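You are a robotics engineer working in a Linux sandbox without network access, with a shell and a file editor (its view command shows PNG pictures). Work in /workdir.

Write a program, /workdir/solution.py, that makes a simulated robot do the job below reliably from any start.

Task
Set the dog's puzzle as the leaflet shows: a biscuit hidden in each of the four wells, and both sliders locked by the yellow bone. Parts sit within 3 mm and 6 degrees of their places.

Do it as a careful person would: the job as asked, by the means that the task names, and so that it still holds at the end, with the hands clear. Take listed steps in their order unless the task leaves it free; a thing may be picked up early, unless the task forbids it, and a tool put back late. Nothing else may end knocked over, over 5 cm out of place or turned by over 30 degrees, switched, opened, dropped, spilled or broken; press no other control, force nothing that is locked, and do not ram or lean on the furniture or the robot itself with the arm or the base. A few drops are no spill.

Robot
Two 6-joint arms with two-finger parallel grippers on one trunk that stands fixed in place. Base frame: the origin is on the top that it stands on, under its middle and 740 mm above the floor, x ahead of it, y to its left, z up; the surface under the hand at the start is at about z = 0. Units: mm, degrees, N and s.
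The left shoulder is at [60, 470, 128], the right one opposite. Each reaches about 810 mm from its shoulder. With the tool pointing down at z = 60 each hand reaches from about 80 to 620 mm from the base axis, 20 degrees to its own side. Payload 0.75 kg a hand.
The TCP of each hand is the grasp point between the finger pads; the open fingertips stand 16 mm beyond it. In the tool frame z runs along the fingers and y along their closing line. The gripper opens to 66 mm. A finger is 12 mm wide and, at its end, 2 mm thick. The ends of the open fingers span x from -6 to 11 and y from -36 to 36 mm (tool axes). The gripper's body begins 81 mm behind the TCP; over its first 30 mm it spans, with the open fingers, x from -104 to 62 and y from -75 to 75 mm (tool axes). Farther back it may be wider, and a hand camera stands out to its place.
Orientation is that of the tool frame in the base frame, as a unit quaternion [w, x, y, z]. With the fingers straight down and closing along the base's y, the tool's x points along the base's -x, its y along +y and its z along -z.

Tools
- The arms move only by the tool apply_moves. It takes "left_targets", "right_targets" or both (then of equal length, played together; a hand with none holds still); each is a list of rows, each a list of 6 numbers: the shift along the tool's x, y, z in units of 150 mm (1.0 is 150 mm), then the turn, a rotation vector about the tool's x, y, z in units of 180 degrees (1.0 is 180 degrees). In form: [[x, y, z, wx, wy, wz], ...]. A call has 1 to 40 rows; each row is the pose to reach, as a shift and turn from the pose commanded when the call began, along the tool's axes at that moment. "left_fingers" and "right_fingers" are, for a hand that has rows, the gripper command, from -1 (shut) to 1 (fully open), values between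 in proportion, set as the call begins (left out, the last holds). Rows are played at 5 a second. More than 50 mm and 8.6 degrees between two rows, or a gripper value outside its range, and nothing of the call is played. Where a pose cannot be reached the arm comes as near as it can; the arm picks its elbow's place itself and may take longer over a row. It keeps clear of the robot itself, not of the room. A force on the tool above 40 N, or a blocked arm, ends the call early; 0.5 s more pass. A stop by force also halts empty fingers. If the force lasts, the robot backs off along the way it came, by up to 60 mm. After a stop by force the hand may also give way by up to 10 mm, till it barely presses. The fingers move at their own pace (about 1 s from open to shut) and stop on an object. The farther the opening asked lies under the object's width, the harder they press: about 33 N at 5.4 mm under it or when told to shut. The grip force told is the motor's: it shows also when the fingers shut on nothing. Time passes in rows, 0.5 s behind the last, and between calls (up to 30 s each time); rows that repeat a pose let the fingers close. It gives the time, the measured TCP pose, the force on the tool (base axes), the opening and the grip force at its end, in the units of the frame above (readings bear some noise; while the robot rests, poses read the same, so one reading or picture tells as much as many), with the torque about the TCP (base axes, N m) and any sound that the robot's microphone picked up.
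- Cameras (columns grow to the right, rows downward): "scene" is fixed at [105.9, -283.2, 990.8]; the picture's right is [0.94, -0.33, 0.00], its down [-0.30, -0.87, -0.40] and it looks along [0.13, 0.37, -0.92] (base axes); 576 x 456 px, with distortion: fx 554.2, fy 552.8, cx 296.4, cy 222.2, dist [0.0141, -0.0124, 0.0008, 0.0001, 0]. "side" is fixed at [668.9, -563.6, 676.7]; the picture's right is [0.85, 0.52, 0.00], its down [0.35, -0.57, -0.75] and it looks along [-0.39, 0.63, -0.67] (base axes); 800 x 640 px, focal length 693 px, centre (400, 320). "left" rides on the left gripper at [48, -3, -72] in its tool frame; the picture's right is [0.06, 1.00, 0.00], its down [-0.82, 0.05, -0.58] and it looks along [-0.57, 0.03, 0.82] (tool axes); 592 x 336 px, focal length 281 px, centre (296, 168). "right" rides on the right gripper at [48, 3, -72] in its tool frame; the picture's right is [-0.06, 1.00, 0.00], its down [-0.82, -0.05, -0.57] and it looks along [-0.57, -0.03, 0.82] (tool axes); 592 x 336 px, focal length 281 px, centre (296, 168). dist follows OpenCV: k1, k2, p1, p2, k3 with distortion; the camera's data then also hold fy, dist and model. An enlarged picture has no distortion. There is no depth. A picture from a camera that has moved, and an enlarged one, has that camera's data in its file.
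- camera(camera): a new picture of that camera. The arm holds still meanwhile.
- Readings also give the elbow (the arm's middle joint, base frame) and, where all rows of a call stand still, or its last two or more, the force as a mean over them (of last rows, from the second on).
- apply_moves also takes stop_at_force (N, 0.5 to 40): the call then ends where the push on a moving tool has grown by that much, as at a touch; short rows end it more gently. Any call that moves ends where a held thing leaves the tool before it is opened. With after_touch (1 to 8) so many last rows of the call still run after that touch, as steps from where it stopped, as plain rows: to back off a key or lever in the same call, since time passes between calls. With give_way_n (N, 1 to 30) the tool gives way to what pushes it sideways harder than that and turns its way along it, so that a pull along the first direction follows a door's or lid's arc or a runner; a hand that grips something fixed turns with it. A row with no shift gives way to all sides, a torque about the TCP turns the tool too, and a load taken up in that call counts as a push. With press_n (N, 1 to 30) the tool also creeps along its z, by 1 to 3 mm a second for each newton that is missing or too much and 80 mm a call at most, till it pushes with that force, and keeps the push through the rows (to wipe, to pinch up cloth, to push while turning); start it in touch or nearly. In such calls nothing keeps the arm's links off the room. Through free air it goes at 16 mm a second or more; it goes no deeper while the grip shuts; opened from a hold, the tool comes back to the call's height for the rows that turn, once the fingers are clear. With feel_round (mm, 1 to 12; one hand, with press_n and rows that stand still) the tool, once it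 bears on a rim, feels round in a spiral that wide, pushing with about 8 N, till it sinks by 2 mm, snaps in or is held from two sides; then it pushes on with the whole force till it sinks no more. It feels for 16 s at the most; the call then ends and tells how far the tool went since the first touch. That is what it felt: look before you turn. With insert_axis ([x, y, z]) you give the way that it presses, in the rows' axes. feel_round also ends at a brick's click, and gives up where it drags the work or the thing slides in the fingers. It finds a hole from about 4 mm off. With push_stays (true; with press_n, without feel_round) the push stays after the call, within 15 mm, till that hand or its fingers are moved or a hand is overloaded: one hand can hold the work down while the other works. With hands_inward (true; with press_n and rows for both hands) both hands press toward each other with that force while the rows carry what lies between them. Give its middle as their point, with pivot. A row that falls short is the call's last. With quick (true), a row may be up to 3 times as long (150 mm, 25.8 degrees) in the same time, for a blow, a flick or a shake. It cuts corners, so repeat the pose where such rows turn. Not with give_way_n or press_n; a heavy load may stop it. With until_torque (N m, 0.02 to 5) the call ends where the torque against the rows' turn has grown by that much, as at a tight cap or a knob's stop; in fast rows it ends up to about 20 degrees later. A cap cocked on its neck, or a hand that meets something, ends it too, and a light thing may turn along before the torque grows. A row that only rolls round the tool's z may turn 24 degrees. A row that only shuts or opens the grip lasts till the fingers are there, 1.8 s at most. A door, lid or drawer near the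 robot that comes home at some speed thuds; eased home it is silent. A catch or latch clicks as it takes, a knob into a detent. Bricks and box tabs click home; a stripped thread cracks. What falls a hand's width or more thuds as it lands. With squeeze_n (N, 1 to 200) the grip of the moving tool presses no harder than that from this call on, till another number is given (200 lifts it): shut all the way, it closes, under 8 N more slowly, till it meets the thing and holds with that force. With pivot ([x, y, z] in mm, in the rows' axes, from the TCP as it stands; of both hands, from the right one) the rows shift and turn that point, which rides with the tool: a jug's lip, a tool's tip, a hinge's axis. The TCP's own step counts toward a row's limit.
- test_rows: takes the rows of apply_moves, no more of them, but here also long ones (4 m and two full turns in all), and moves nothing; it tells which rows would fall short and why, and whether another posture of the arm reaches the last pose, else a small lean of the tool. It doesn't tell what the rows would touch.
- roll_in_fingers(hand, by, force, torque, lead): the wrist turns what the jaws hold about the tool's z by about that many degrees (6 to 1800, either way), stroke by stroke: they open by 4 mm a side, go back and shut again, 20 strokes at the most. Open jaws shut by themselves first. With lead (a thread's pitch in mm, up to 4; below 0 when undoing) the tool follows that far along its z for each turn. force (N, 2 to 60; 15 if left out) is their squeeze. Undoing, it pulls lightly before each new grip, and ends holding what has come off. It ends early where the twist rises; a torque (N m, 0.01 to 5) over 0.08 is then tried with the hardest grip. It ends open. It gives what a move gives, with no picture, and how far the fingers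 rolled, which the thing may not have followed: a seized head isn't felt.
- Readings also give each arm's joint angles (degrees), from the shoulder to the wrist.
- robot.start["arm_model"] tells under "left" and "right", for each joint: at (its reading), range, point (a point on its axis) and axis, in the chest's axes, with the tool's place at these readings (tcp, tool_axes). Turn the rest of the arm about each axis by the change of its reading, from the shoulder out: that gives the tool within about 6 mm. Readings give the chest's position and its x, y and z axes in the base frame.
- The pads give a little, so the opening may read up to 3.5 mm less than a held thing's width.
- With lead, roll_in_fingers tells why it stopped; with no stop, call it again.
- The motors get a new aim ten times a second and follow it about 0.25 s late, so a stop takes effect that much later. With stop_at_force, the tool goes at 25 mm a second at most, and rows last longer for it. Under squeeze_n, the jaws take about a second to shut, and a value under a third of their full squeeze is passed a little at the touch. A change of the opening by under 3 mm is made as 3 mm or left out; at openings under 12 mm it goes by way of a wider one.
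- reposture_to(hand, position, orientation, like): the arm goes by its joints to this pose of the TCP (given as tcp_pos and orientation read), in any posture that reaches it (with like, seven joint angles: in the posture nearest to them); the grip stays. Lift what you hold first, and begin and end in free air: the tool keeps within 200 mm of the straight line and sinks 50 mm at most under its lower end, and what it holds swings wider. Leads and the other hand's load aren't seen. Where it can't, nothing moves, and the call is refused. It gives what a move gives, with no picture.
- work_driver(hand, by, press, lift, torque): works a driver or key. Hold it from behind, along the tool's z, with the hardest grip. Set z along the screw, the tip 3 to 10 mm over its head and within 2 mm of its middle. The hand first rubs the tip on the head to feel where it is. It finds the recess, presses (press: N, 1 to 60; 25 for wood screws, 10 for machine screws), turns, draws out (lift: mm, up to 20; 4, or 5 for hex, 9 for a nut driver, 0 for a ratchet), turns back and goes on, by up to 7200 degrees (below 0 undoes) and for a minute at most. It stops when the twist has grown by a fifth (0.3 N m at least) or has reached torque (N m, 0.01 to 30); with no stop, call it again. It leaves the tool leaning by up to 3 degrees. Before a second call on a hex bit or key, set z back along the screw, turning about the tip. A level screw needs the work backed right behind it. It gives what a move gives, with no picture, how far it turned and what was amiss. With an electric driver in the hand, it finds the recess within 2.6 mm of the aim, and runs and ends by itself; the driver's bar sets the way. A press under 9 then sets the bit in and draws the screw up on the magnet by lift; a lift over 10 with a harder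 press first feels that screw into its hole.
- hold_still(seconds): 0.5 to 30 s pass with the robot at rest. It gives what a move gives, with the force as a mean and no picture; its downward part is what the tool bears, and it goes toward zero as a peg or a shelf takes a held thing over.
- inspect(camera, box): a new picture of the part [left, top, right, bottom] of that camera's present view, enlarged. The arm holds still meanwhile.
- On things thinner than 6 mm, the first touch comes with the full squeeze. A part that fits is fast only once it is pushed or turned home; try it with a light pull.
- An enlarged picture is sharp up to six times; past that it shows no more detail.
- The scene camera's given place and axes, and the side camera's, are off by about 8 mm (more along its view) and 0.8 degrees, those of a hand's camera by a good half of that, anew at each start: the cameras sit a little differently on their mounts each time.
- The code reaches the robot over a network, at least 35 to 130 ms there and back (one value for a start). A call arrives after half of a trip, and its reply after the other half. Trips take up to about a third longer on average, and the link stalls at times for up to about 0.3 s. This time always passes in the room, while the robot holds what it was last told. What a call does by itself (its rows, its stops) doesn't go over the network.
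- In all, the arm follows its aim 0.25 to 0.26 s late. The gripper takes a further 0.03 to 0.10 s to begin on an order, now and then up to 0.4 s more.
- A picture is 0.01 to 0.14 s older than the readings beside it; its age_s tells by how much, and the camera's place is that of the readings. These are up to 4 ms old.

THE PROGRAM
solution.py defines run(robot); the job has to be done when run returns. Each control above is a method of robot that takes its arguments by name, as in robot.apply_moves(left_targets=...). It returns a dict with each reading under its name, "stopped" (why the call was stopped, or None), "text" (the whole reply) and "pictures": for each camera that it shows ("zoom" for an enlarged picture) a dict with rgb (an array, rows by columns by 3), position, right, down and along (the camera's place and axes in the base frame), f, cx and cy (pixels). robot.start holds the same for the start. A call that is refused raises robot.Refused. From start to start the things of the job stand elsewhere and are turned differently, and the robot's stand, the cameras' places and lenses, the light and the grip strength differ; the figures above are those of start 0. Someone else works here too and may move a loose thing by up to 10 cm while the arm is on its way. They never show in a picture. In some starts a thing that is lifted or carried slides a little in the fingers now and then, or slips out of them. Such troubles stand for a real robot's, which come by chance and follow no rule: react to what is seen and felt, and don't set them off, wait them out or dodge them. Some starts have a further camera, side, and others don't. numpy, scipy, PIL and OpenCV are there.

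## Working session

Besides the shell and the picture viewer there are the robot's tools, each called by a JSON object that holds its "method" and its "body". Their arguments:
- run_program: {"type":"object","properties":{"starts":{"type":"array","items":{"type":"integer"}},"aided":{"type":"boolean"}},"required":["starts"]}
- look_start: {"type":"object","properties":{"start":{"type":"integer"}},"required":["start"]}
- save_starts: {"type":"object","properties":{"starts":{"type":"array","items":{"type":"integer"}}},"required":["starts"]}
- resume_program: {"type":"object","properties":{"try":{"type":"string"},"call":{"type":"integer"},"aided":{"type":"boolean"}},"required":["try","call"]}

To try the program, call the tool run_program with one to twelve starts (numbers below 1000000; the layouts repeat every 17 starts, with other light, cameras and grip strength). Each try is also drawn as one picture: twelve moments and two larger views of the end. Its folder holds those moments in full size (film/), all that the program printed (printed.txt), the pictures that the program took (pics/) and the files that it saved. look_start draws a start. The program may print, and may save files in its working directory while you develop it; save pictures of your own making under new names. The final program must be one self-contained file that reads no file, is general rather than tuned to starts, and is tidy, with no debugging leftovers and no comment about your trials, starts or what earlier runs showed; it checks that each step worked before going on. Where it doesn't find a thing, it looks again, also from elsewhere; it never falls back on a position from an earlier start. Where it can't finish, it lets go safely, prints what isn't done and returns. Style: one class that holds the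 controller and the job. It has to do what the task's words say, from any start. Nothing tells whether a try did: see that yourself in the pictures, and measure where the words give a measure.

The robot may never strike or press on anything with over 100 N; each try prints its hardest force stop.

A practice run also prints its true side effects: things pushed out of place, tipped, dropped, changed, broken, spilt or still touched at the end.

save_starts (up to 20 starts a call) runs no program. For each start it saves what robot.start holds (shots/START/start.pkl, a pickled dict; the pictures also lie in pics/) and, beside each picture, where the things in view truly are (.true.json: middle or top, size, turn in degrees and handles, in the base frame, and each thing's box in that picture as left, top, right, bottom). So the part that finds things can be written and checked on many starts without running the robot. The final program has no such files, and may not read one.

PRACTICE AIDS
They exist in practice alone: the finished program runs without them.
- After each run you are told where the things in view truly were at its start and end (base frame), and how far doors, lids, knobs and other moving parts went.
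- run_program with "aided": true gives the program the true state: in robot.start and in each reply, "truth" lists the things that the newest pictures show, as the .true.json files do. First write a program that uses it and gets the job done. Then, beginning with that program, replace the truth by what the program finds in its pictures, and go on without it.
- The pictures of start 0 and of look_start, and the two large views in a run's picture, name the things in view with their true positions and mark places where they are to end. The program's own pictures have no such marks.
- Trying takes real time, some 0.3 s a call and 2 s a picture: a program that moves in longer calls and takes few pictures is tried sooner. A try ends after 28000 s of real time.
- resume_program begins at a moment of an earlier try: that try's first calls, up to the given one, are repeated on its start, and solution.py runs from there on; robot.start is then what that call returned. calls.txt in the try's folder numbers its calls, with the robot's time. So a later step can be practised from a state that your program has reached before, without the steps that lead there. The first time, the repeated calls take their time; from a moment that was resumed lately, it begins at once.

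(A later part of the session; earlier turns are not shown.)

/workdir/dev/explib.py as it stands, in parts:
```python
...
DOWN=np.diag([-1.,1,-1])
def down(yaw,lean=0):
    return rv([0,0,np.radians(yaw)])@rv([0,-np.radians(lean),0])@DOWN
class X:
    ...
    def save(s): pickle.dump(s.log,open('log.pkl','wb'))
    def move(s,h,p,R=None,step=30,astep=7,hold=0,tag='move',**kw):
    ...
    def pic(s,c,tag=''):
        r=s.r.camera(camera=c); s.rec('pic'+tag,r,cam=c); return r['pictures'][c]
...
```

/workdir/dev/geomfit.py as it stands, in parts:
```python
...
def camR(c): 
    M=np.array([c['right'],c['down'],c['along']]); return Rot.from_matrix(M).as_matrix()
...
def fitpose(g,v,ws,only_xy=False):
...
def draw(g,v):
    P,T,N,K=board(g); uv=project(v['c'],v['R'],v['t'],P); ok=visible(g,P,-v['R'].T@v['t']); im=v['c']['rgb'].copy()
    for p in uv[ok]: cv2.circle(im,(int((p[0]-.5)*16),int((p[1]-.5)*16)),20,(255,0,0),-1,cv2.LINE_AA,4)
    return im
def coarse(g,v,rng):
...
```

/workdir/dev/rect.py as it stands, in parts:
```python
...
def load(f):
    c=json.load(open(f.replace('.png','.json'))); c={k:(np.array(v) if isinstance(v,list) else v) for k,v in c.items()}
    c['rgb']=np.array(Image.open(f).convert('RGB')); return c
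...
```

View /workdir/pics/m.png

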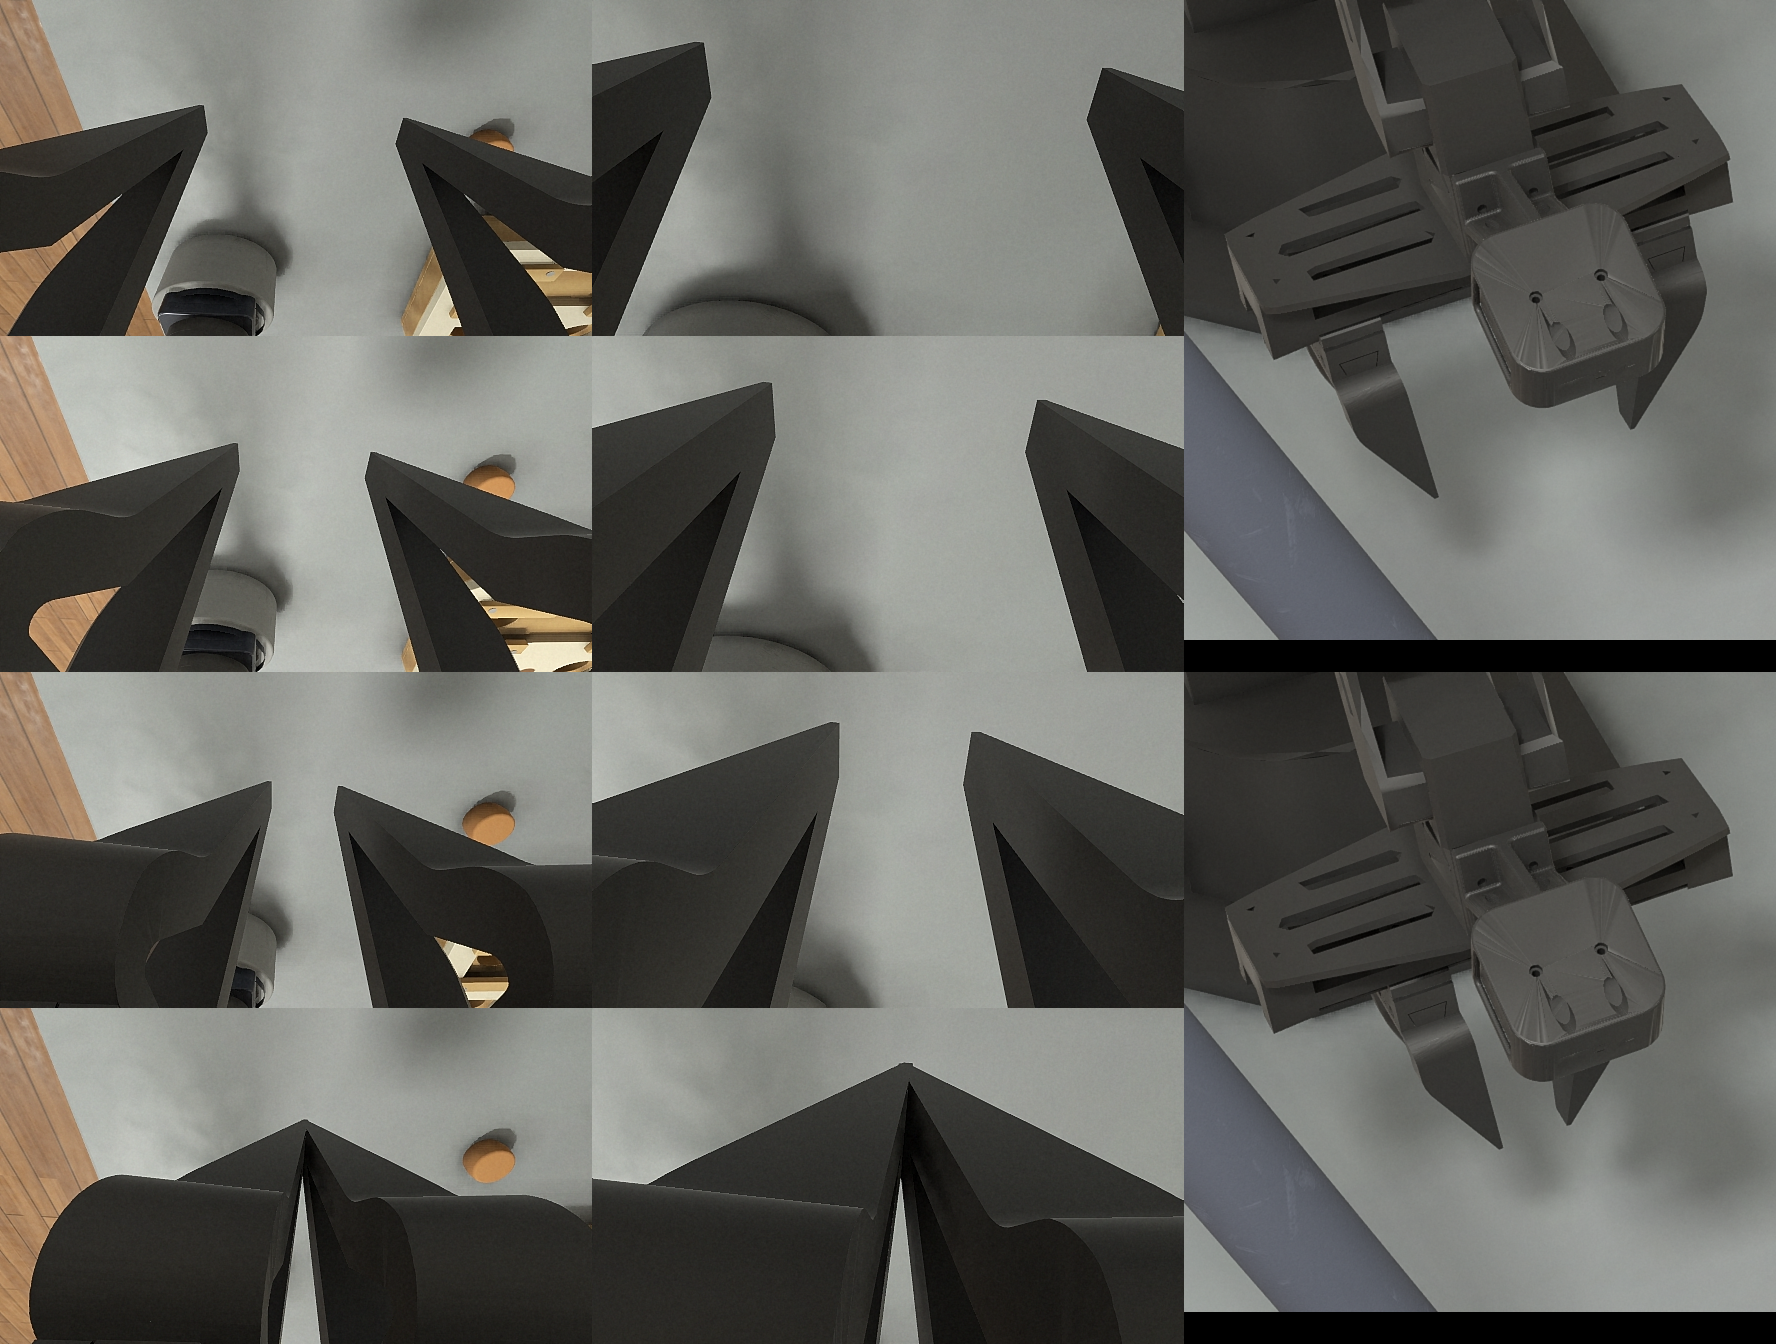

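```bash
cd /workdir; cat > dev/kin.py <<'E'
import numpy as np
from scipy.spatial.transform import Rotation as Rot
def rv(v): return Rot.from_rotvec(v).as_matrix()
def logR(R): return Rot.from_matrix(R).as_rotvec()
def quat2R(q): return Rot.from_quat([q[1],q[2],q[3],q[0]]).as_matrix()
J=[0,1,3,4,5,6]
class Kin:
    def __init__(s,start,h):
        m=start['arm_model'][h]; c=np.array(start['chest position'])
        s.at=np.radians(np.array(m['at'])[J]); s.pt=np.array(m['point'])[J]+c; s.ax=np.array(m['axis'])[J]; s.ax/=np.linalg.norm(s.ax,axis=1)[:,None]
        s.tcp=np.array(m['tcp'])+c; s.R=Rot.from_matrix(np.array(m['tool_axes']).T).as_matrix()
    def fk(s,q,jac=False):
        R=np.eye(3); t=np.zeros(3); ax=[];pt=[]
        for i in range(6):
            ax.append(R@s.ax[i]); pt.append(R@s.pt[i]+t)
            Q=rv(s.ax[i]*(q[i]-s.at[i])); t=R@(s.pt[i]-Q@s.pt[i])+t; R=R@Q
        p=R@s.tcp+t
        if jac: 
            ax=np.array(ax); return p,R@s.R,np.vstack([np.cross(ax,p-np.array(pt)).T,ax.T])
        return p,R@s.R
    def ik(s,p,R,q):
        q=q.copy()
        for _ in range(20):
            pp,RR,Jm=s.fk(q,True); e=np.r_[p-pp,logR(R@RR.T)]
            q+=np.linalg.solve(Jm,e)
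            if abs(e).max()<1e-6: break
        return q
E
cat > dev/an1.py <<'E'
import sys; sys.path.insert(0,'dev')
from geomfit import *
from kin import *
np.set_printoptions(precision=2,suppress=True,linewidth=200,sign=' ',floatmode='fixed')
g=pickle.load(open('dev/geom.pkl','rb'))[0]
log=pickle.load(open('runs/004_start12/log.pkl','rb')); k=Kin(log[0],'left')
Rb=Rot.from_euler('z',-174,degrees=True).as_matrix(); pb=np.array([295,9,0.]); corr=None; ref=None
for i,d in enumerate(log):
    if d['tag'][:3] in('ste','rot','hol'):
        q=np.radians(np.array(d['left_joint angles'])[J]); qc=k.ik(*d['cmd']['left'],q); p,R=k.fk(q)
        pc,Rc=d['cmd']['left']
        if ref is None: ref=(pc-Rc[:,0]*2,Rc)
        print(d['tag'],'cmd',(pc-ref[0])@ref[1],'read',(np.array(d['left_tcp_pos'])-ref[0])@ref[1],np.degrees(logR(ref[1].T@quat2R(d['left_orientation']))),'dq',np.degrees(qc-q),'F',np.array(d['left_ft_force'])@ref[1]) if d['tag'] in('step0','step1','step2','rot0','rot1','rot2','hold') and (d['tag'] in('step0','step2','rot2','hold')) else None
E
python3 dev/an1.py
```

```text
step0 cmd [ 2.00  0.00  0.00] read [ 3.53  1.01 -4.10] [-0.21  0.53  0.09] dq [ 0.06  0.10  0.62  0.20 -1.18  0.11] F [-5.76 -1.25 -4.20]
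step0 cmd [ 4.00 -0.00  0.00] read [ 5.36  1.16 -0.70] [-0.19  0.79  0.09] dq [ 0.06 -0.32  0.65  0.20 -1.08  0.11] F [-8.63  0.20 -4.10]
step0 cmd [ 6.00  0.00  0.00] read [ 6.88  1.04  2.00] [-0.26  1.10  0.09] dq [ 0.06 -0.74  0.77  0.30 -1.18  0.01] F [-10.25   0.50  -3.70]
step0 cmd [ 8.00  0.00  0.00] read [ 9.52  0.92  6.00] [-0.18  1.46  0.03] dq [ 0.06 -1.06  0.68  0.30 -1.08  0.01] F [-14.27   0.47  -2.40]
step0 cmd [ 10.00   0.00   0.00] read [ 11.31   0.94   8.90] [-0.20  1.87 -0.07] dq [ 0.06 -1.48  0.79  0.30 -1.17  0.01] F [-15.48   1.09  -2.80]
step0 cmd [ 12.00   0.00   0.00] read [ 13.68   0.69  12.80] [-0.27  2.18 -0.07] dq [-0.04 -1.89  0.68  0.30 -1.05 -0.09] F [-18.29   0.22  -0.70]
step0 cmd [13.00 -0.00  0.00] read [ 14.53   0.56  13.60] [-0.21  2.28 -0.01] dq [-0.04 -2.09  0.83  0.30 -1.10 -0.09] F [-17.85   1.12  -0.20]
step0 cmd [ 14.00   0.00   0.00] read [ 15.43   0.56  14.00] [-0.25  2.44  0.09] dq [-0.04 -2.09  0.87  0.30 -1.14 -0.09] F [-20.23   1.37  -0.60]
step0 cmd [ 12.00   0.00   0.00] read [ 15.52   0.39  13.80] [-0.31  2.34 -0.07] dq [-0.04 -1.69  0.18  0.30 -0.85 -0.19] F [-6.40  0.67  3.40]
step0 cmd [ 10.00   0.00   0.00] read [ 14.76   0.34  12.10] [-0.27  2.18 -0.07] dq [-0.04 -1.28 -0.21  0.30 -0.77 -0.19] F [ 5.45  0.31  6.80]
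step0 cmd [ 8.00  0.00  0.00] read [ 11.99   0.05   8.10] [-0.32  1.67 -0.07] dq [-0.04 -0.86 -0.12  0.30 -0.68 -0.19] F [ 8.99  0.20  4.20]
step0 cmd [ 6.00  0.00  0.00] read [ 9.75  0.03  5.50] [-0.30  1.26  0.03] dq [-0.04 -0.44 -0.33  0.30 -0.48 -0.19] F [ 12.56   0.45   4.80]
step0 cmd [ 4.00 -0.00  0.00] read [ 7.74  0.01  2.90] [-0.29  0.85  0.03] dq [-0.04 -0.02 -0.55  0.30 -0.38 -0.19] F [16.37 -0.41  3.90]
step0 cmd [ 2.00  0.00  0.00] read [ 5.72  0.22 -0.20] [-0.31  0.59 -0.07] dq [-0.04  0.30 -0.48  0.30 -0.48 -0.19] F [17.58 -0.36  2.80]
step0 cmd [ 0.00  0.00  0.00] read [ 3.40  0.16  0.30] [-0.25  0.69 -0.07] dq [-0.04  0.23 -0.42  0.30 -0.47 -0.19] F [18.65 -0.04  2.40]
step0 cmd [-2.00 -0.00  0.00] read [ 1.03 -0.04  0.30] [-0.25  0.69 -0.07] dq [-0.04  0.16 -0.27  0.30 -0.55 -0.19] F [ 18.11   0.36   3.20]
step0 cmd [-4.00  0.00  0.00] read [-0.58  0.04 -0.30] [-0.25  0.69 -0.07] dq [-0.04  0.20 -0.32  0.30 -0.53 -0.19] F [ 18.78   0.81   3.60]
step0 cmd [-6.00 -0.00  0.00] read [-2.91 -0.02 -0.20] [-0.31  0.59 -0.07] dq [-0.04  0.24 -0.29  0.30 -0.51 -0.19] F [ 19.18   0.68   2.80]
step0 cmd [-7.00  0.00  0.00] read [-3.76 -0.12 -0.50] [-0.25  0.69 -0.07] dq [-0.04  0.26 -0.38  0.30 -0.54 -0.19] F [18.96 -0.21  3.20]
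step0 cmd [-8.00 -0.00  0.00] read [-5.01 -0.08 -0.90] [-0.25  0.69 -0.07] dq [-0.04  0.19 -0.17  0.30 -0.68 -0.19] F [19.05 -0.17  2.40]
step0 cmd [ 0.00  0.00  0.00] read [ 1.83 -0.08 10.00] [-0.24  2.03 -0.07] dq [-0.04 -1.57  0.78  0.30 -1.17 -0.19] F [-17.66  -0.13  -0.50]
step2 cmd [ 0.00  0.00  2.00] read [ 2.78 -1.28  9.60] [-0.26  1.77 -0.07] dq [-0.24 -1.07  0.41  0.30 -1.09 -0.39] F [-2.76 -1.41  1.10]
step2 cmd [ 0.00  0.00  4.00] read [ 2.60 -1.14  9.60] [-0.32  1.67 -0.07] dq [-0.24 -0.98  0.63  0.30 -1.31 -0.39] F [-8.36 -0.78 -0.70]
step2 cmd [ 0.00  0.00  6.00] read [ 1.84 -0.97  9.80] [-0.34  1.42 -0.07] dq [-0.24 -0.88  0.75  0.30 -1.33 -0.39] F [-10.42   0.19  -0.80]
step2 cmd [ 0.00  0.00  8.00] read [ 1.66 -0.39 11.00] [-0.30  1.26 -0.07] dq [-0.14 -0.78  0.77  0.30 -1.25 -0.29] F [-11.58  -0.40  -3.10]
step2 cmd [  0.00   0.00  10.00] read [ 1.16 -0.08 12.50] [-0.26  1.10 -0.07] dq [-0.14 -0.68  0.69  0.30 -1.07 -0.29] F [-9.43 -1.10 -2.80]
step2 cmd [  0.00   0.00  12.00] read [ 1.88 -0.16 14.10] [-0.26  1.10 -0.07] dq [-0.14 -0.57  0.50  0.30 -1.08 -0.19] F [-10.73  -0.53  -3.50]
step2 cmd [  0.00   0.00  13.00] read [ 1.83 -0.08 14.80] [-0.32  1.01 -0.07] dq [-0.14 -0.52  0.50  0.30 -1.04 -0.19] F [-10.01  -0.61  -3.60]
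step2 cmd [  0.00   0.00  14.00] read [ 2.51 -0.07 15.80] [-0.30  1.26 -0.07] dq [-0.14 -0.46  0.41  0.30 -1.10 -0.19] F [-11.40  -1.20  -3.10]
step2 cmd [  0.00   0.00  12.00] read [  2.55   0.06  15.90] [-0.30  1.26 -0.07] dq [-0.04 -0.57  0.10  0.30 -0.78 -0.19] F [-2.50 -0.38 -0.30]
step2 cmd [  0.00   0.00  10.00] read [  2.73   0.15  15.90] [-0.30  1.26 -0.07] dq [-0.04 -0.68 -0.11  0.30 -0.47 -0.19] F [-4.92 -0.48  0.20]
step2 cmd [ 0.00  0.00  8.00] read [  3.62   0.16  16.00] [-0.28  1.52 -0.07] dq [-0.04 -0.78 -0.33  0.30 -0.45 -0.19] F [ 0.14 -0.49  1.60]
step2 cmd [ 0.00  0.00  6.00] read [  4.83   0.44  15.50] [-0.26  1.77 -0.07] dq [-0.04 -0.78 -0.55  0.30 -0.53 -0.19] F [ 6.62  0.01  5.40]
step2 cmd [ 0.00  0.00  4.00] read [  4.78   0.30  14.90] [-0.30  1.93 -0.07] dq [-0.04 -0.88 -0.57  0.30 -0.41 -0.19] F [ 9.21  0.20  5.10]
step2 cmd [ 0.00  0.00  2.00] read [  4.07   0.39  12.30] [-0.30  1.93 -0.07] dq [-0.04 -0.97 -0.29  0.30 -0.59 -0.19] F [ 9.79  0.39  5.40]
step2 cmd [ 0.00  0.00  0.00] read [  3.98   0.34  10.00] [-0.30  1.93 -0.07] dq [-0.04 -1.07 -0.12  0.30 -0.67 -0.19] F [ 8.81  0.34  5.10]
step2 cmd [ 0.00  0.00 -2.00] read [ 4.56  0.30  9.70] [-0.33  2.09 -0.17] dq [-0.04 -1.16 -0.35  0.30 -0.64 -0.19] F [ 4.79 -0.14  5.10]
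step2 cmd [ 0.00  0.00 -4.00] read [ 3.98  0.34  7.90] [-0.24  2.03 -0.07] dq [-0.04 -1.25 -0.19  0.30 -0.62 -0.19] F [ 7.78 -0.30  5.20]
step2 cmd [ 0.00  0.00 -6.00] read [ 4.20  0.34  7.10] [-0.27  2.18 -0.07] dq [-0.04 -1.34 -0.33  0.30 -0.59 -0.19] F [ 6.80 -0.13  6.30]
step2 cmd [ 0.00  0.00 -7.00] read [ 4.07  0.39  6.50] [-0.27  2.18 -0.07] dq [-0.04 -1.38 -0.35  0.30 -0.53 -0.19] F [ 5.91 -1.03  5.20]
step2 cmd [ 0.00  0.00 -8.00] read [ 3.98  0.57  5.10] [-0.27  2.18 -0.07] dq [-0.04 -1.42 -0.27  0.30 -0.56 -0.19] F [ 6.89 -0.08  5.00]
step2 cmd [ 0.00  0.00  0.00] read [ 2.01 -0.21  5.00] [-0.38  1.58 -0.07] dq [-0.14 -0.97  0.68  0.30 -1.27 -0.19] F [-8.91  0.74 -1.70]
rot2 cmd [ 0.00  0.00  0.00] read [ 2.90  0.47 -1.00] [-0.29  0.85  0.85] dq [-0.04  0.13 -0.02  0.30 -0.77 -0.29] F [ 15.47   0.25   2.50]
rot2 cmd [ 0.00  0.00  0.00] read [ 2.82 -0.25 -0.60] [-0.09  0.73  1.68] dq [-0.04  0.13 -0.02  0.09 -0.87 -0.39] F [ 12.48   0.18   0.60]
rot2 cmd [ 0.00  0.00  0.00] read [ 1.34 -0.21 -0.80] [-0.08  0.32  2.92] dq [-0.04  0.13 -0.02  0.09 -0.47 -0.19] F [ 7.83 -0.16  0.10]
rot2 cmd [ 0.00  0.00  0.00] read [ 1.66 -0.17 -0.70] [-0.11  0.47  3.90] dq [-0.04  0.13 -0.02  0.09 -0.57 -0.19] F [ 10.10   0.88   0.90]
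rot2 cmd [ 0.00  0.00  0.00] read [ 2.33 -0.16 -0.70] [-0.15  0.63  5.90] dq [-0.04  0.03  0.08  0.09 -0.67 -0.09] F [12.53 -1.02  1.00]
rot2 cmd [ 0.00  0.00  0.00] read [ 2.77 -0.16 -0.30] [-0.03  0.83  8.04] dq [-0.04 -0.07  0.08  0.09 -0.87  0.01] F [17.36 -0.36  2.00]
rot2 cmd [ 0.00  0.00  0.00] read [ 1.39 -0.08 -0.30] [-0.15  0.63  6.22] dq [-0.04 -0.07  0.18  0.09 -0.67  0.21] F [-1.08  0.57 -2.30]
rot2 cmd [ 0.00  0.00  0.00] read [ 1.92 -0.03 -0.20] [-0.19  0.79  4.57] dq [-0.04 -0.07  0.18  0.09 -0.87  0.51] F [ 12.48   0.18   1.90]
rot2 cmd [ 0.00  0.00  0.00] read [ 1.65  0.06  1.20] [-0.11  0.47  2.50] dq [-0.04 -0.17 -0.02  0.09 -0.37  0.51] F [ 0.98  0.50 -0.60]
rot2 cmd [ 0.00  0.00  0.00] read [ 1.74  0.10  1.30] [-0.11  0.47  0.44] dq [-0.04 -0.17 -0.02  0.10 -0.37  0.31] F [-4.56 -0.30 -2.60]
rot2 cmd [ 0.00  0.00  0.00] read [ 2.41  0.11  1.40] [-0.19  0.79 -1.66] dq [-0.04 -0.17 -0.02  0.10 -0.67  0.31] F [ 4.78  1.20 -2.00]
rot2 cmd [ 0.00  0.00  0.00] read [ 3.49 -0.02  1.20] [-0.17  1.04 -3.67] dq [-0.04 -0.17 -0.02  0.10 -0.97  0.21] F [12.21 -0.40  2.10]
rot2 cmd [ 0.00  0.00  0.00] read [ 2.37  0.20  1.40] [-0.19  0.79 -0.48] dq [-0.04 -0.17 -0.02  0.20 -0.67 -0.59] F [-2.55 -0.29 -1.70]
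hold cmd [ 0.00  0.00  0.00] read [ 2.23  0.24  1.80] [-0.19  0.79 -0.33] dq [-0.04 -0.17 -0.02  0.20 -0.57 -0.29] F [-1.80  0.88 -1.90]
hold cmd [ 0.00  0.00  0.00] read [ 2.41  0.11  2.00] [-0.19  0.79 -0.33] dq [-0.04 -0.17 -0.12  0.20 -0.47 -0.29] F [-2.24  0.43 -1.60]
hold cmd [ 0.00  0.00  0.00] read [ 2.41  0.11  2.20] [-0.19  0.79 -0.33] dq [-0.04 -0.17 -0.12  0.20 -0.47 -0.29] F [-0.49  0.09 -2.70]
```

```bash
cd /workdir; cat > dev/an2.py <<'E'
import sys; sys.path.insert(0,'dev')
from geomfit import *
from kin import *
np.set_printoptions(precision=2,suppress=True,linewidth=200,sign=' ',floatmode='fixed')
g=pickle.load(open('dev/geom.pkl','rb'))[0]
log=pickle.load(open('runs/004_start12/log.pkl','rb')); k=Kin(log[0],'left')
Rb=Rot.from_euler('z',-174,degrees=True).as_matrix(); pb=np.array([295,9,0.]); corr=None; ref=None; n=0
for i,d in enumerate(log):
    if d['tag']=='picstep':
        c=d['pics']['left']; Rc=camR(c); prev=log[i-1]
        R0,t0=Rc@Rb,Rc@(pb-c['position'])
        v=dict(c=c,img=gaussian_filter(c['rgb'].astype(float),(.7,.7,0)),R=R0,t=t0)
        if corr is None: coarse(g,v,45); r=fitpose(g,v,[16,12,10,8,6,4,3,2])
        else:
            v['R'],v['t']=corr[0]@R0,corr[0]@t0+corr[1]; r=fitpose(g,v,[8,6,4,3,2])
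        corr=(v['R']@R0.T,v['t']-v['R']@R0.T@t0)
        # true tool pose, by the nominal mount
        pt,Rt=np.array(prev['left_tcp_pos']),quat2R(prev['left_orientation'])
        Rct=Rb@v['R'].T; pct=pb-Rct@v['t']
        D=Rct@Rc; ptt=pct+D@(pt-c['position'])
        if ref is None: ref=prev['cmd']['left']; Image.fromarray(draw(g,v)).save('pics/m.png')
        print(prev['tag'],r[0],'%.2f'%r[1],'cmd',(prev['cmd']['left'][0]-ref[0])@ref[1],'read',(pt-ref[0])@ref[1],'true-read',(ptt-pt)@ref[1],np.degrees(logR(D))@ref[1])
E
python3 dev/an2.py
```

```text
move 523 0.20 cmd [ 0.00  0.00  0.00] read [ 1.69  1.09 -8.20] true-read [-4.74 -6.89  1.69] [-0.00 -1.10 -1.84]
step0 536 0.19 cmd [ 4.00 -0.00  0.00] read [ 5.36  1.16 -0.70] true-read [-4.84 -6.98  1.63] [-0.08 -1.13 -1.86]
step0 530 0.23 cmd [ 8.00  0.00  0.00] read [ 9.52  0.92  6.00] true-read [-4.75 -7.00  1.91] [-0.07 -1.06 -1.86]
step0 529 0.23 cmd [ 12.00   0.00   0.00] read [ 13.68   0.69  12.80] true-read [-4.82 -7.00  1.75] [-0.13 -1.07 -1.88]
step0 539 0.26 cmd [ 14.00   0.00   0.00] read [ 15.43   0.56  14.00] true-read [-4.57 -6.96  1.59] [-0.12 -1.06 -1.87]
step0 544 0.25 cmd [ 10.00   0.00   0.00] read [ 14.76   0.34  12.10] true-read [-4.67 -7.06  1.74] [-0.11 -1.04 -1.91]
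step0 535 0.25 cmd [ 6.00  0.00  0.00] read [ 9.75  0.03  5.50] true-read [-4.81 -7.17  1.72] [-0.07 -1.08 -1.87]
step0 527 0.20 cmd [ 2.00  0.00  0.00] read [ 5.72  0.22 -0.20] true-read [-4.81 -7.00  1.76] [-0.02 -1.08 -1.86]
step0 494 0.19 cmd [-2.00 -0.00  0.00] read [ 1.03 -0.04  0.30] true-read [-4.77 -6.87  1.82] [-0.03 -1.09 -1.84]
step0 479 0.19 cmd [-6.00 -0.00  0.00] read [-2.91 -0.02 -0.20] true-read [-4.65 -7.02  1.80] [-0.03 -1.10 -1.86]
step0 479 0.17 cmd [-7.00  0.00  0.00] read [-3.76 -0.12 -0.50] true-read [-4.91 -7.04  1.85] [-0.03 -1.07 -1.85]
step0 478 0.18 cmd [-8.00 -0.00  0.00] read [-5.01 -0.08 -0.90] true-read [-4.70 -6.94  1.81] [-0.02 -1.08 -1.88]
step0 498 0.23 cmd [ 0.00  0.00  0.00] read [ 1.83 -0.08 10.00] true-read [-5.08 -7.01  2.02] [-0.13 -1.08 -1.85]
step1 486 0.19 cmd [-0.00  4.00  0.00] read [  1.99   2.92  10.40] true-read [-4.93 -6.91  1.91] [-0.11 -1.08 -1.85]
step1 485 0.22 cmd [-0.00  8.00  0.00] read [  1.96   6.72  11.00] true-read [-4.80 -6.93  1.84] [-0.10 -1.09 -1.83]
step1 467 0.18 cmd [  0.00  12.00   0.00] read [  2.15  10.97  11.00] true-read [-4.72 -6.78  2.21] [-0.21 -1.16 -1.89]
step1 476 0.21 cmd [-0.00 14.00  0.00] read [  2.40  13.12  10.70] true-read [-4.77 -6.95  2.33] [-0.24 -1.13 -1.87]
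step1 477 0.21 cmd [  0.00  10.00   0.00] read [  2.36  13.21  10.60] true-read [-4.85 -6.92  2.33] [-0.24 -1.14 -1.87]
step1 481 0.22 cmd [ 0.00  6.00  0.00] read [  2.56   9.72  10.30] true-read [-4.70 -6.95  2.04] [-0.13 -1.10 -1.83]
step1 494 0.21 cmd [ 0.00  2.00  0.00] read [  2.47   4.18  10.50] true-read [-4.56 -6.94  1.90] [-0.13 -1.07 -1.87]
step1 494 0.21 cmd [-0.00 -2.00  0.00] read [  2.86   0.33  10.40] true-read [-4.76 -7.08  1.97] [-0.09 -1.06 -1.85]
step1 492 0.24 cmd [-0.00 -6.00  0.00] read [ 3.02 -3.51 10.30] true-read [-4.71 -6.99  1.91] [-0.11 -1.06 -1.87]
step1 482 0.24 cmd [-0.00 -7.00  0.00] read [ 2.99 -4.76 10.20] true-read [-4.70 -7.21  2.11] [-0.11 -1.06 -1.88]
step1 479 0.22 cmd [ 0.00 -8.00  0.00] read [ 2.95 -6.02 10.20] true-read [-5.01 -6.99  1.80] [-0.07 -1.06 -1.88]
step1 488 0.21 cmd [ 0.00  0.00  0.00] read [ 2.92 -1.54  9.90] true-read [-4.57 -7.09  2.01] [-0.10 -1.09 -1.89]
step2 492 0.22 cmd [ 0.00  0.00  4.00] read [ 2.60 -1.14  9.60] true-read [-4.68 -7.09  1.91] [-0.09 -1.06 -1.86]
step2 484 0.21 cmd [ 0.00  0.00  8.00] read [ 1.66 -0.39 11.00] true-read [-4.84 -6.94  2.02] [-0.09 -1.07 -1.88]
step2 479 0.23 cmd [  0.00   0.00  12.00] read [ 1.88 -0.16 14.10] true-read [-4.88 -6.80  2.00] [-0.05 -1.07 -1.88]
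step2 473 0.25 cmd [  0.00   0.00  14.00] read [ 2.51 -0.07 15.80] true-read [-4.85 -6.87  1.84] [-0.06 -1.05 -1.85]
step2 478 0.24 cmd [  0.00   0.00  10.00] read [  2.73   0.15  15.90] true-read [-4.86 -6.91  1.79] [-0.08 -1.06 -1.89]
step2 491 0.23 cmd [ 0.00  0.00  6.00] read [  4.83   0.44  15.50] true-read [-4.52 -6.97  2.03] [-0.14 -1.06 -1.91]
step2 498 0.23 cmd [ 0.00  0.00  2.00] read [  4.07   0.39  12.30] true-read [-4.66 -7.07  1.86] [-0.10 -1.06 -1.87]
step2 500 0.23 cmd [ 0.00  0.00 -2.00] read [ 4.56  0.30  9.70] true-read [-4.45 -6.98  1.90] [-0.10 -1.08 -1.88]
step2 509 0.22 cmd [ 0.00  0.00 -6.00] read [ 4.20  0.34  7.10] true-read [-4.68 -6.89  1.85] [-0.09 -1.08 -1.84]
step2 513 0.23 cmd [ 0.00  0.00 -7.00] read [ 4.07  0.39  6.50] true-read [-4.71 -7.28  1.98] [-0.11 -1.10 -1.86]
step2 511 0.22 cmd [ 0.00  0.00 -8.00] read [ 3.98  0.57  5.10] true-read [-4.80 -7.09  1.76] [-0.09 -1.07 -1.87]
step2 495 0.22 cmd [ 0.00  0.00  0.00] read [ 2.01 -0.21  5.00] true-read [-4.83 -7.09  1.99] [-0.08 -1.05 -1.85]
rot0 488 0.20 cmd [ 0.00  0.00  0.00] read [ 1.35 -1.56  5.90] true-read [-4.75 -6.98  1.82] [-0.13 -1.02 -1.93]
rot0 484 0.18 cmd [ 0.00  0.00  0.00] read [ 1.71 -0.93  6.30] true-read [-4.78 -6.99  1.82] [-0.15 -0.98 -1.94]
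rot0 477 0.19 cmd [ 0.00  0.00  0.00] read [ 1.84 -0.75  5.10] true-read [-4.72 -6.75  1.62] [-0.24 -0.84 -2.06]
rot0 482 0.19 cmd [ 0.00  0.00  0.00] read [ 1.52  0.32  6.50] true-read [-4.84 -6.93  1.65] [-0.17 -0.97 -1.96]
rot0 495 0.21 cmd [ 0.00  0.00  0.00] read [ 2.15 -0.03  7.50] true-read [-4.64 -6.94  1.82] [-0.07 -1.07 -1.87]
rot0 508 0.23 cmd [ 0.00  0.00  0.00] read [ 2.89  1.59  6.30] true-read [-4.83 -7.04  2.02] [-0.01 -1.18 -1.75]
rot1 521 0.19 cmd [ 0.00  0.00  0.00] read [ 2.28  0.15 -0.60] true-read [-4.65 -7.08  2.11] [-0.07 -1.10 -1.84]
rot1 532 0.20 cmd [ 0.00  0.00  0.00] read [ 2.63  0.56 -0.50] true-read [-4.70 -6.92  2.24] [-0.13 -1.13 -1.85]
rot1 540 0.18 cmd [ 0.00  0.00  0.00] read [ 2.81  0.42 -0.80] true-read [-4.58 -7.03  2.85] [-0.27 -1.13 -1.83]
rot1 494 0.21 cmd [ 0.00  0.00  0.00] read [  3.13   0.69  14.50] true-read [-4.65 -6.84  2.49] [-0.23 -1.11 -1.87]
rot1 487 0.24 cmd [ 0.00  0.00  0.00] read [  3.44   0.52  14.20] true-read [-4.94 -6.89  1.87] [-0.13 -1.08 -1.87]
rot1 470 0.23 cmd [ 0.00  0.00  0.00] read [  1.79   0.46  13.90] true-read [-4.94 -6.97  1.41] [-0.00 -1.03 -1.89]
rot2 523 0.19 cmd [ 0.00  0.00  0.00] read [ 2.82 -0.25 -0.60] true-read [-4.69 -6.97  1.89] [-0.06 -1.10 -1.87]
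rot2 503 0.17 cmd [ 0.00  0.00  0.00] read [ 1.66 -0.17 -0.70] true-read [-4.56 -7.10  1.67] [-0.08 -1.07 -1.85]
rot2 517 0.19 cmd [ 0.00  0.00  0.00] read [ 2.77 -0.16 -0.30] true-read [-4.51 -7.00  1.73] [-0.16 -1.08 -1.92]
rot2 500 0.17 cmd [ 0.00  0.00  0.00] read [ 1.92 -0.03 -0.20] true-read [-4.64 -7.01  1.73] [-0.13 -1.06 -1.89]
rot2 498 0.19 cmd [ 0.00  0.00  0.00] read [ 1.74  0.10  1.30] true-read [-4.62 -6.65  1.50] [-0.07 -1.08 -1.87]
rot2 504 0.20 cmd [ 0.00  0.00  0.00] read [ 3.49 -0.02  1.20] true-read [-4.87 -6.64  1.89] [ 0.00 -1.11 -1.83]
```

View /workdir/pics/m.png

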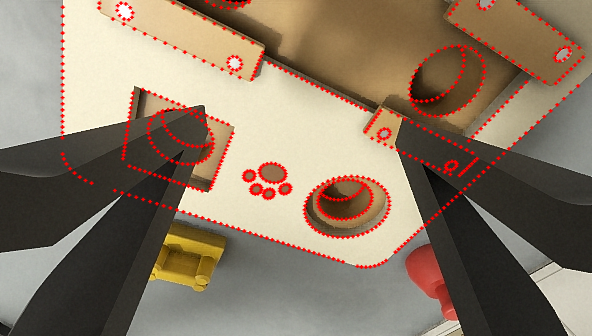

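```bash
cd /workdir; cat dev/explib.py dev/kin.py > solution.py; cat >> solution.py <<'E'
def run(robot):
    x=X(robot); rng=np.random.default_rng(1)
    T=robot.start['truth']; b=np.array(T[0]['centre'])
    K={h:Kin(robot.start,h) for h in('left','right')}
    park={'left':[200,450,280],'right':[200,-450,280]}
    for h in K: x.move(h,park[h])
    for h in K:
        k=K[h]; sh=k.pt[1]; n=0
        for g in(1,0,-.5):
            x.move(h,park[h],fingers=g,hold=3); x.pic(h,tag='fing')
        x.move(h,park[h],fingers=1)
        for it in range(3000):
            if n>=22: break
            rad=np.degrees(np.arctan2(*(b-sh)[1::-1]))
            R=down(rad+rng.uniform(-120,120),rng.uniform(-15,25))
            z=rng.uniform(85,230)
            p=b+np.r_[rng.uniform(-60,60,2),0]; p[2]=z; p[:2]+=R[:2,0]*(z-60)*rng.uniform(0,.6)
            w=p-200*R[:,2]
            if np.linalg.norm(w-sh)>590 or np.hypot(*p[:2])<190 or p[0]>420: continue
            x.move(h,p,R,tag='pose'); x.pic(h,tag='pose'); n+=1
        x.move(h,x.cmd[h][0]*[1,1,0]+[0,0,230])
        x.move(h,park[h],DOWN)
    x.save()
E
```

```text
(no output)
```

{"method": "run_program", "body": {"starts": [12,3,5,8,15], "aided": true}}

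```text
start 12: the program ran to its end; ended at 149 s after 108 calls; force stops 0; side effects: none; picture: runs/005_start12/film.png
truly, at the start (base frame, mm): dog puzzle board middle [295.0, 9.0, 21.0], turned -174.0 degrees; dog biscuit middle [180.0, 155.0, 8.0], turned -140.0 degrees; dog biscuit middle [254.0, 338.0, 8.0], turned -41.0 degrees; dog biscuit middle [251.0, 205.0, 8.0], turned -80.0 degrees; dog biscuit middle [289.0, 280.0, 8.0], turned 64.0 degrees; blue slider middle [505.0, 149.0, 18.0], turned -60.0 degrees; blue slider middle [253.0, -388.0, 18.0], turned -45.0 degrees; yellow bone block middle [286.0, -164.0, 17.0], turned 7.0 degrees; red round cover middle [485.0, -65.0, 26.0], turned 178.0 degrees; green square cover middle [416.0, 348.0, 20.0], turned -142.0 degrees; leaflet middle [673.0, -35.0, 133.0], turned -88.0 degrees
truly, at the end (base frame, mm): dog puzzle board middle [295.0, 9.0, 21.0], turned -174.0 degrees; dog biscuit middle [180.0, 155.0, 8.0], turned -140.0 degrees; dog biscuit middle [254.0, 338.0, 8.0], turned -41.0 degrees; dog biscuit middle [251.0, 205.0, 8.0], turned -80.0 degrees; dog biscuit middle [289.0, 280.0, 8.0], turned 64.0 degrees; blue slider middle [505.0, 149.0, 18.0], turned -60.0 degrees; blue slider middle [253.0, -388.0, 18.0], turned -45.0 degrees; yellow bone block middle [286.0, -164.0, 17.0], turned 7.0 degrees; red round cover middle [485.0, -65.0, 26.0], turned 178.0 degrees; green square cover middle [416.0, 348.0, 20.0], turned -142.0 degrees

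start 3: the program ran to its end; ended at 145 s after 108 calls; force stops 0; side effects: none; picture: runs/005_start3/film.png
truly, at the start (base frame, mm): dog puzzle board middle [193.0, 9.0, 21.0], turned 164.0 degrees; dog biscuit middle [121.0, 205.0, 8.0], turned 95.0 degrees; dog biscuit middle [125.0, 264.0, 8.0], turned -52.0 degrees; dog biscuit middle [229.0, 206.0, 8.0], turned 66.0 degrees; dog biscuit middle [208.0, 302.0, 8.0], turned 133.0 degrees; blue slider middle [306.0, 243.0, 18.0], turned 1.0 degrees; blue slider middle [251.0, -254.0, 18.0], turned -129.0 degrees; yellow bone block middle [284.0, -352.0, 17.0], turned 164.0 degrees; red round cover middle [405.0, -160.0, 26.0], turned 14.0 degrees; green square cover middle [347.0, 386.0, 20.0], turned 133.0 degrees; leaflet middle [563.0, 181.0, 133.0], turned -71.0 degrees
truly, at the end (base frame, mm): dog puzzle board middle [193.0, 9.0, 21.0], turned 164.0 degrees; dog biscuit middle [121.0, 205.0, 8.0], turned 95.0 degrees; dog biscuit middle [125.0, 264.0, 8.0], turned -52.0 degrees; dog biscuit middle [229.0, 206.0, 8.0], turned 66.0 degrees; dog biscuit middle [208.0, 302.0, 8.0], turned 133.0 degrees; blue slider middle [306.0, 243.0, 18.0], turned 1.0 degrees; blue slider middle [251.0, -254.0, 18.0], turned -129.0 degrees; yellow bone block middle [284.0, -352.0, 17.0], turned 164.0 degrees; red round cover middle [405.0, -160.0, 26.0], turned 14.0 degrees; green square cover middle [347.0, 386.0, 20.0], turned 133.0 degrees; leaflet middle [563.0, 181.0, 133.0], turned -71.0 degrees

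start 5: the program ran to its end; ended at 144 s after 108 calls; force stops 0; side effects: none; picture: runs/005_start5/film.png
truly, at the start (base frame, mm): dog puzzle board middle [245.0, 10.0, 21.0], turned 137.0 degrees; dog biscuit middle [234.0, 221.0, 8.0], turned -103.0 degrees; dog biscuit middle [253.0, 272.0, 8.0], turned -14.0 degrees; dog biscuit middle [315.0, 250.0, 8.0], turned -86.0 degrees; dog biscuit middle [373.0, 280.0, 8.0], turned 67.0 degrees; blue slider middle [477.0, 101.0, 18.0], turned 114.0 degrees; blue slider middle [299.0, -316.0, 18.0], turned 159.0 degrees; yellow bone block middle [198.0, -230.0, 17.0], turned 177.0 degrees; red round cover middle [479.0, -200.0, 26.0], turned 169.0 degrees; green square cover middle [468.0, 314.0, 20.0], turned -37.0 degrees; leaflet middle [662.0, 50.0, 133.0], turned -82.0 degrees
truly, at the end (base frame, mm): dog puzzle board middle [245.0, 10.0, 21.0], turned 137.0 degrees; dog biscuit middle [234.0, 221.0, 8.0], turned -103.0 degrees; dog biscuit middle [253.0, 272.0, 8.0], turned -14.0 degrees; dog biscuit middle [315.0, 250.0, 8.0], turned -86.0 degrees; dog biscuit middle [373.0, 280.0, 8.0], turned 67.0 degrees; blue slider middle [477.0, 101.0, 18.0], turned 114.0 degrees; blue slider middle [299.0, -316.0, 18.0], turned 159.0 degrees; yellow bone block middle [198.0, -230.0, 17.0], turned 177.0 degrees; red round cover middle [479.0, -200.0, 26.0], turned 169.0 degrees; green square cover middle [468.0, 314.0, 20.0], turned -37.0 degrees; leaflet middle [662.0, 50.0, 133.0], turned -82.0 degrees

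start 8: the program ran to its end; ended at 147 s after 108 calls; force stops 0; side effects: none; picture: runs/005_start8/film.png
truly, at the start (base frame, mm): dog puzzle board middle [219.0, 12.0, 21.0], turned -11.0 degrees; dog biscuit middle [234.0, 201.0, 8.0], turned 77.0 degrees; dog biscuit middle [251.0, 265.0, 8.0], turned -53.0 degrees; dog biscuit middle [325.0, 179.0, 8.0], turned 2.0 degrees; dog biscuit middle [332.0, 294.0, 8.0], turned 102.0 degrees; blue slider middle [462.0, 129.0, 18.0], turned -60.0 degrees; blue slider middle [325.0, -422.0, 18.0], turned -52.0 degrees; yellow bone block middle [292.0, -294.0, 17.0], turned 104.0 degrees; red round cover middle [209.0, -146.0, 26.0], turned 95.0 degrees; green square cover middle [494.0, 214.0, 20.0], turned -106.0 degrees; leaflet middle [632.0, -152.0, 133.0], turned -104.0 degrees
truly, at the end (base frame, mm): dog puzzle board middle [219.0, 13.0, 21.0], turned -11.0 degrees; dog biscuit middle [234.0, 201.0, 8.0], turned 77.0 degrees; dog biscuit middle [251.0, 265.0, 8.0], turned -53.0 degrees; dog biscuit middle [325.0, 179.0, 8.0], turned 2.0 degrees; dog biscuit middle [332.0, 294.0, 8.0], turned 102.0 degrees; blue slider middle [462.0, 129.0, 18.0], turned -60.0 degrees; blue slider middle [325.0, -422.0, 18.0], turned -52.0 degrees; yellow bone block middle [292.0, -294.0, 17.0], turned 104.0 degrees; red round cover middle [209.0, -146.0, 26.0], turned 95.0 degrees; green square cover middle [494.0, 214.0, 20.0], turned -106.0 degrees

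start 15: the program ran to its end; ended at 139 s after 108 calls; force stops 1, the hardest at 40 N; side effects: none; picture: runs/005_start15/film.png
truly, at the start (base frame, mm): dog puzzle board middle [246.0, 54.0, 21.0], turned -36.0 degrees; dog biscuit middle [222.0, -210.0, 8.0], turned -140.0 degrees; dog biscuit middle [162.0, -281.0, 8.0], turned 70.0 degrees; dog biscuit middle [191.0, -144.0, 8.0], turned 51.0 degrees; dog biscuit middle [58.0, -171.0, 8.0], turned 90.0 degrees; blue slider middle [-30.0, -194.0, 18.0], turned 163.0 degrees; blue slider middle [46.0, 226.0, 18.0], turned 39.0 degrees; yellow bone block middle [261.0, 304.0, 17.0], turned -119.0 degrees; red round cover middle [151.0, 267.0, 26.0], turned 142.0 degrees; green square cover middle [358.0, -135.0, 20.0], turned -100.0 degrees
truly, at the end (base frame, mm): dog puzzle board middle [199.0, 30.0, 21.0], turned -11.0 degrees; dog biscuit middle [222.0, -210.0, 8.0], turned -140.0 degrees; dog biscuit middle [162.0, -281.0, 8.0], turned 70.0 degrees; dog biscuit middle [191.0, -144.0, 8.0], turned 51.0 degrees; dog biscuit middle [58.0, -171.0, 8.0], turned 90.0 degrees; blue slider middle [-30.0, -194.0, 18.0], turned 163.0 degrees; blue slider middle [46.0, 226.0, 18.0], turned 39.0 degrees; yellow bone block middle [261.0, 304.0, 17.0], turned -119.0 degrees; red round cover middle [151.0, 267.0, 26.0], turned 142.0 degrees; green square cover middle [358.0, -135.0, 20.0], turned -100.0 degrees; leaflet middle [-180.0, 26.0, 133.0], turned 89.0 degrees
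STOP t: 135.8
left_tcp_pos: [301.4, 71.6, 260.7]
left_orientation: [-0.011, 0.85, -0.525, -0.042]
left_ft_force: [-10.8, 17.1, -13.3]
left_moment: [-0.21, -0.18, 0.05]
left_width: 66.0
left_gripper_force: 0.0
left_joint angles: [58.3, 29.7, 0.0, 40.8, 1.2, 114.4, 175.4]
left_elbow: [164.9, 300.1, 359.0]
right_tcp_pos: [133.2, 25.6, 48.9]
right_orientation: [-0.147, 0.927, -0.342, -0.036]
right_ft_force: [-0.6, -0.8, -0.5]
right_moment: [-0.26, 0.0, -0.06]
right_width: 65.4
right_gripper_force: 0.0
right_joint angles: [81.3, 23.7, 0.0, 93.9, 0.9, 44.9, -58.9]
right_elbow: [86.0, -297.0, 379.1]
right joints allow a turn about the tool's z of: [230.0, -110.0]
chest position: [-0.2, -0.0, 127.9]
chest axes: [[1.0, 0.0, 0.0], [0.0, 1.0, 0.0], [0.0, 0.0, 1.0]]
stops so far: 1, the hardest at 40 N
stopped in row 3 (right hand): the force on the tool passed its limit at 40 N (the readings are from after the stop); the commanded pose is now the measured one
```

```bash
cd /workdir; cat dev/explib.py dev/kin.py > solution.py; cat >> solution.py <<'E'
def run(robot):
    x=X(robot)
    k=Kin(robot.start,'left')
    x.move('right',[200,-450,280])
    x.move('left',[290,40,160],down(-63)); r=x.move('left',[290,40,110],down(-63))
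    q=k.ik(*x.cmd['left'],np.radians(np.array(r['left_joint angles'])[J]))
    for j,st,n in((0,.05,20),(1,.15,24),(2,.1,24),(3,.15,14),(4,.1,20),(5,.15,14)):
        for s in [1]*n+[-1]*(n+n//2)+[1]*(n//2):
            q[j]+=np.radians(s*st)
            x.move('left',*k.fk(q),tag=f'j{j}')
    x.save()
E
```

```text
(no output)
```

{"method": "run_program", "body": {"starts": [12], "aided": true}}

```text
start 12: the program ran to its end; ended at 306 s after 351 calls; force stops 0; side effects: none; picture: runs/006_start12/film.png
truly, at the start (base frame, mm): dog puzzle board middle [295.0, 9.0, 21.0], turned -174.0 degrees; dog biscuit middle [180.0, 155.0, 8.0], turned -140.0 degrees; dog biscuit middle [254.0, 338.0, 8.0], turned -41.0 degrees; dog biscuit middle [251.0, 205.0, 8.0], turned -80.0 degrees; dog biscuit middle [289.0, 280.0, 8.0], turned 64.0 degrees; blue slider middle [505.0, 149.0, 18.0], turned -60.0 degrees; blue slider middle [253.0, -388.0, 18.0], turned -45.0 degrees; yellow bone block middle [286.0, -164.0, 17.0], turned 7.0 degrees; red round cover middle [485.0, -65.0, 26.0], turned 178.0 degrees; green square cover middle [416.0, 348.0, 20.0], turned -142.0 degrees; leaflet middle [673.0, -35.0, 133.0], turned -88.0 degrees
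truly, at the end (base frame, mm): dog puzzle board middle [295.0, 9.0, 21.0], turned -174.0 degrees; dog biscuit middle [180.0, 155.0, 8.0], turned -140.0 degrees; dog biscuit middle [254.0, 338.0, 8.0], turned -41.0 degrees; dog biscuit middle [251.0, 205.0, 8.0], turned -80.0 degrees; dog biscuit middle [289.0, 280.0, 8.0], turned 64.0 degrees; blue slider middle [505.0, 149.0, 18.0], turned -60.0 degrees; blue slider middle [253.0, -388.0, 18.0], turned -45.0 degrees; yellow bone block middle [286.0, -164.0, 17.0], turned 7.0 degrees; red round cover middle [485.0, -65.0, 26.0], turned 178.0 degrees; green square cover middle [416.0, 348.0, 20.0], turned -142.0 degrees; leaflet middle [673.0, -35.0, 133.0], turned -88.0 degrees
```

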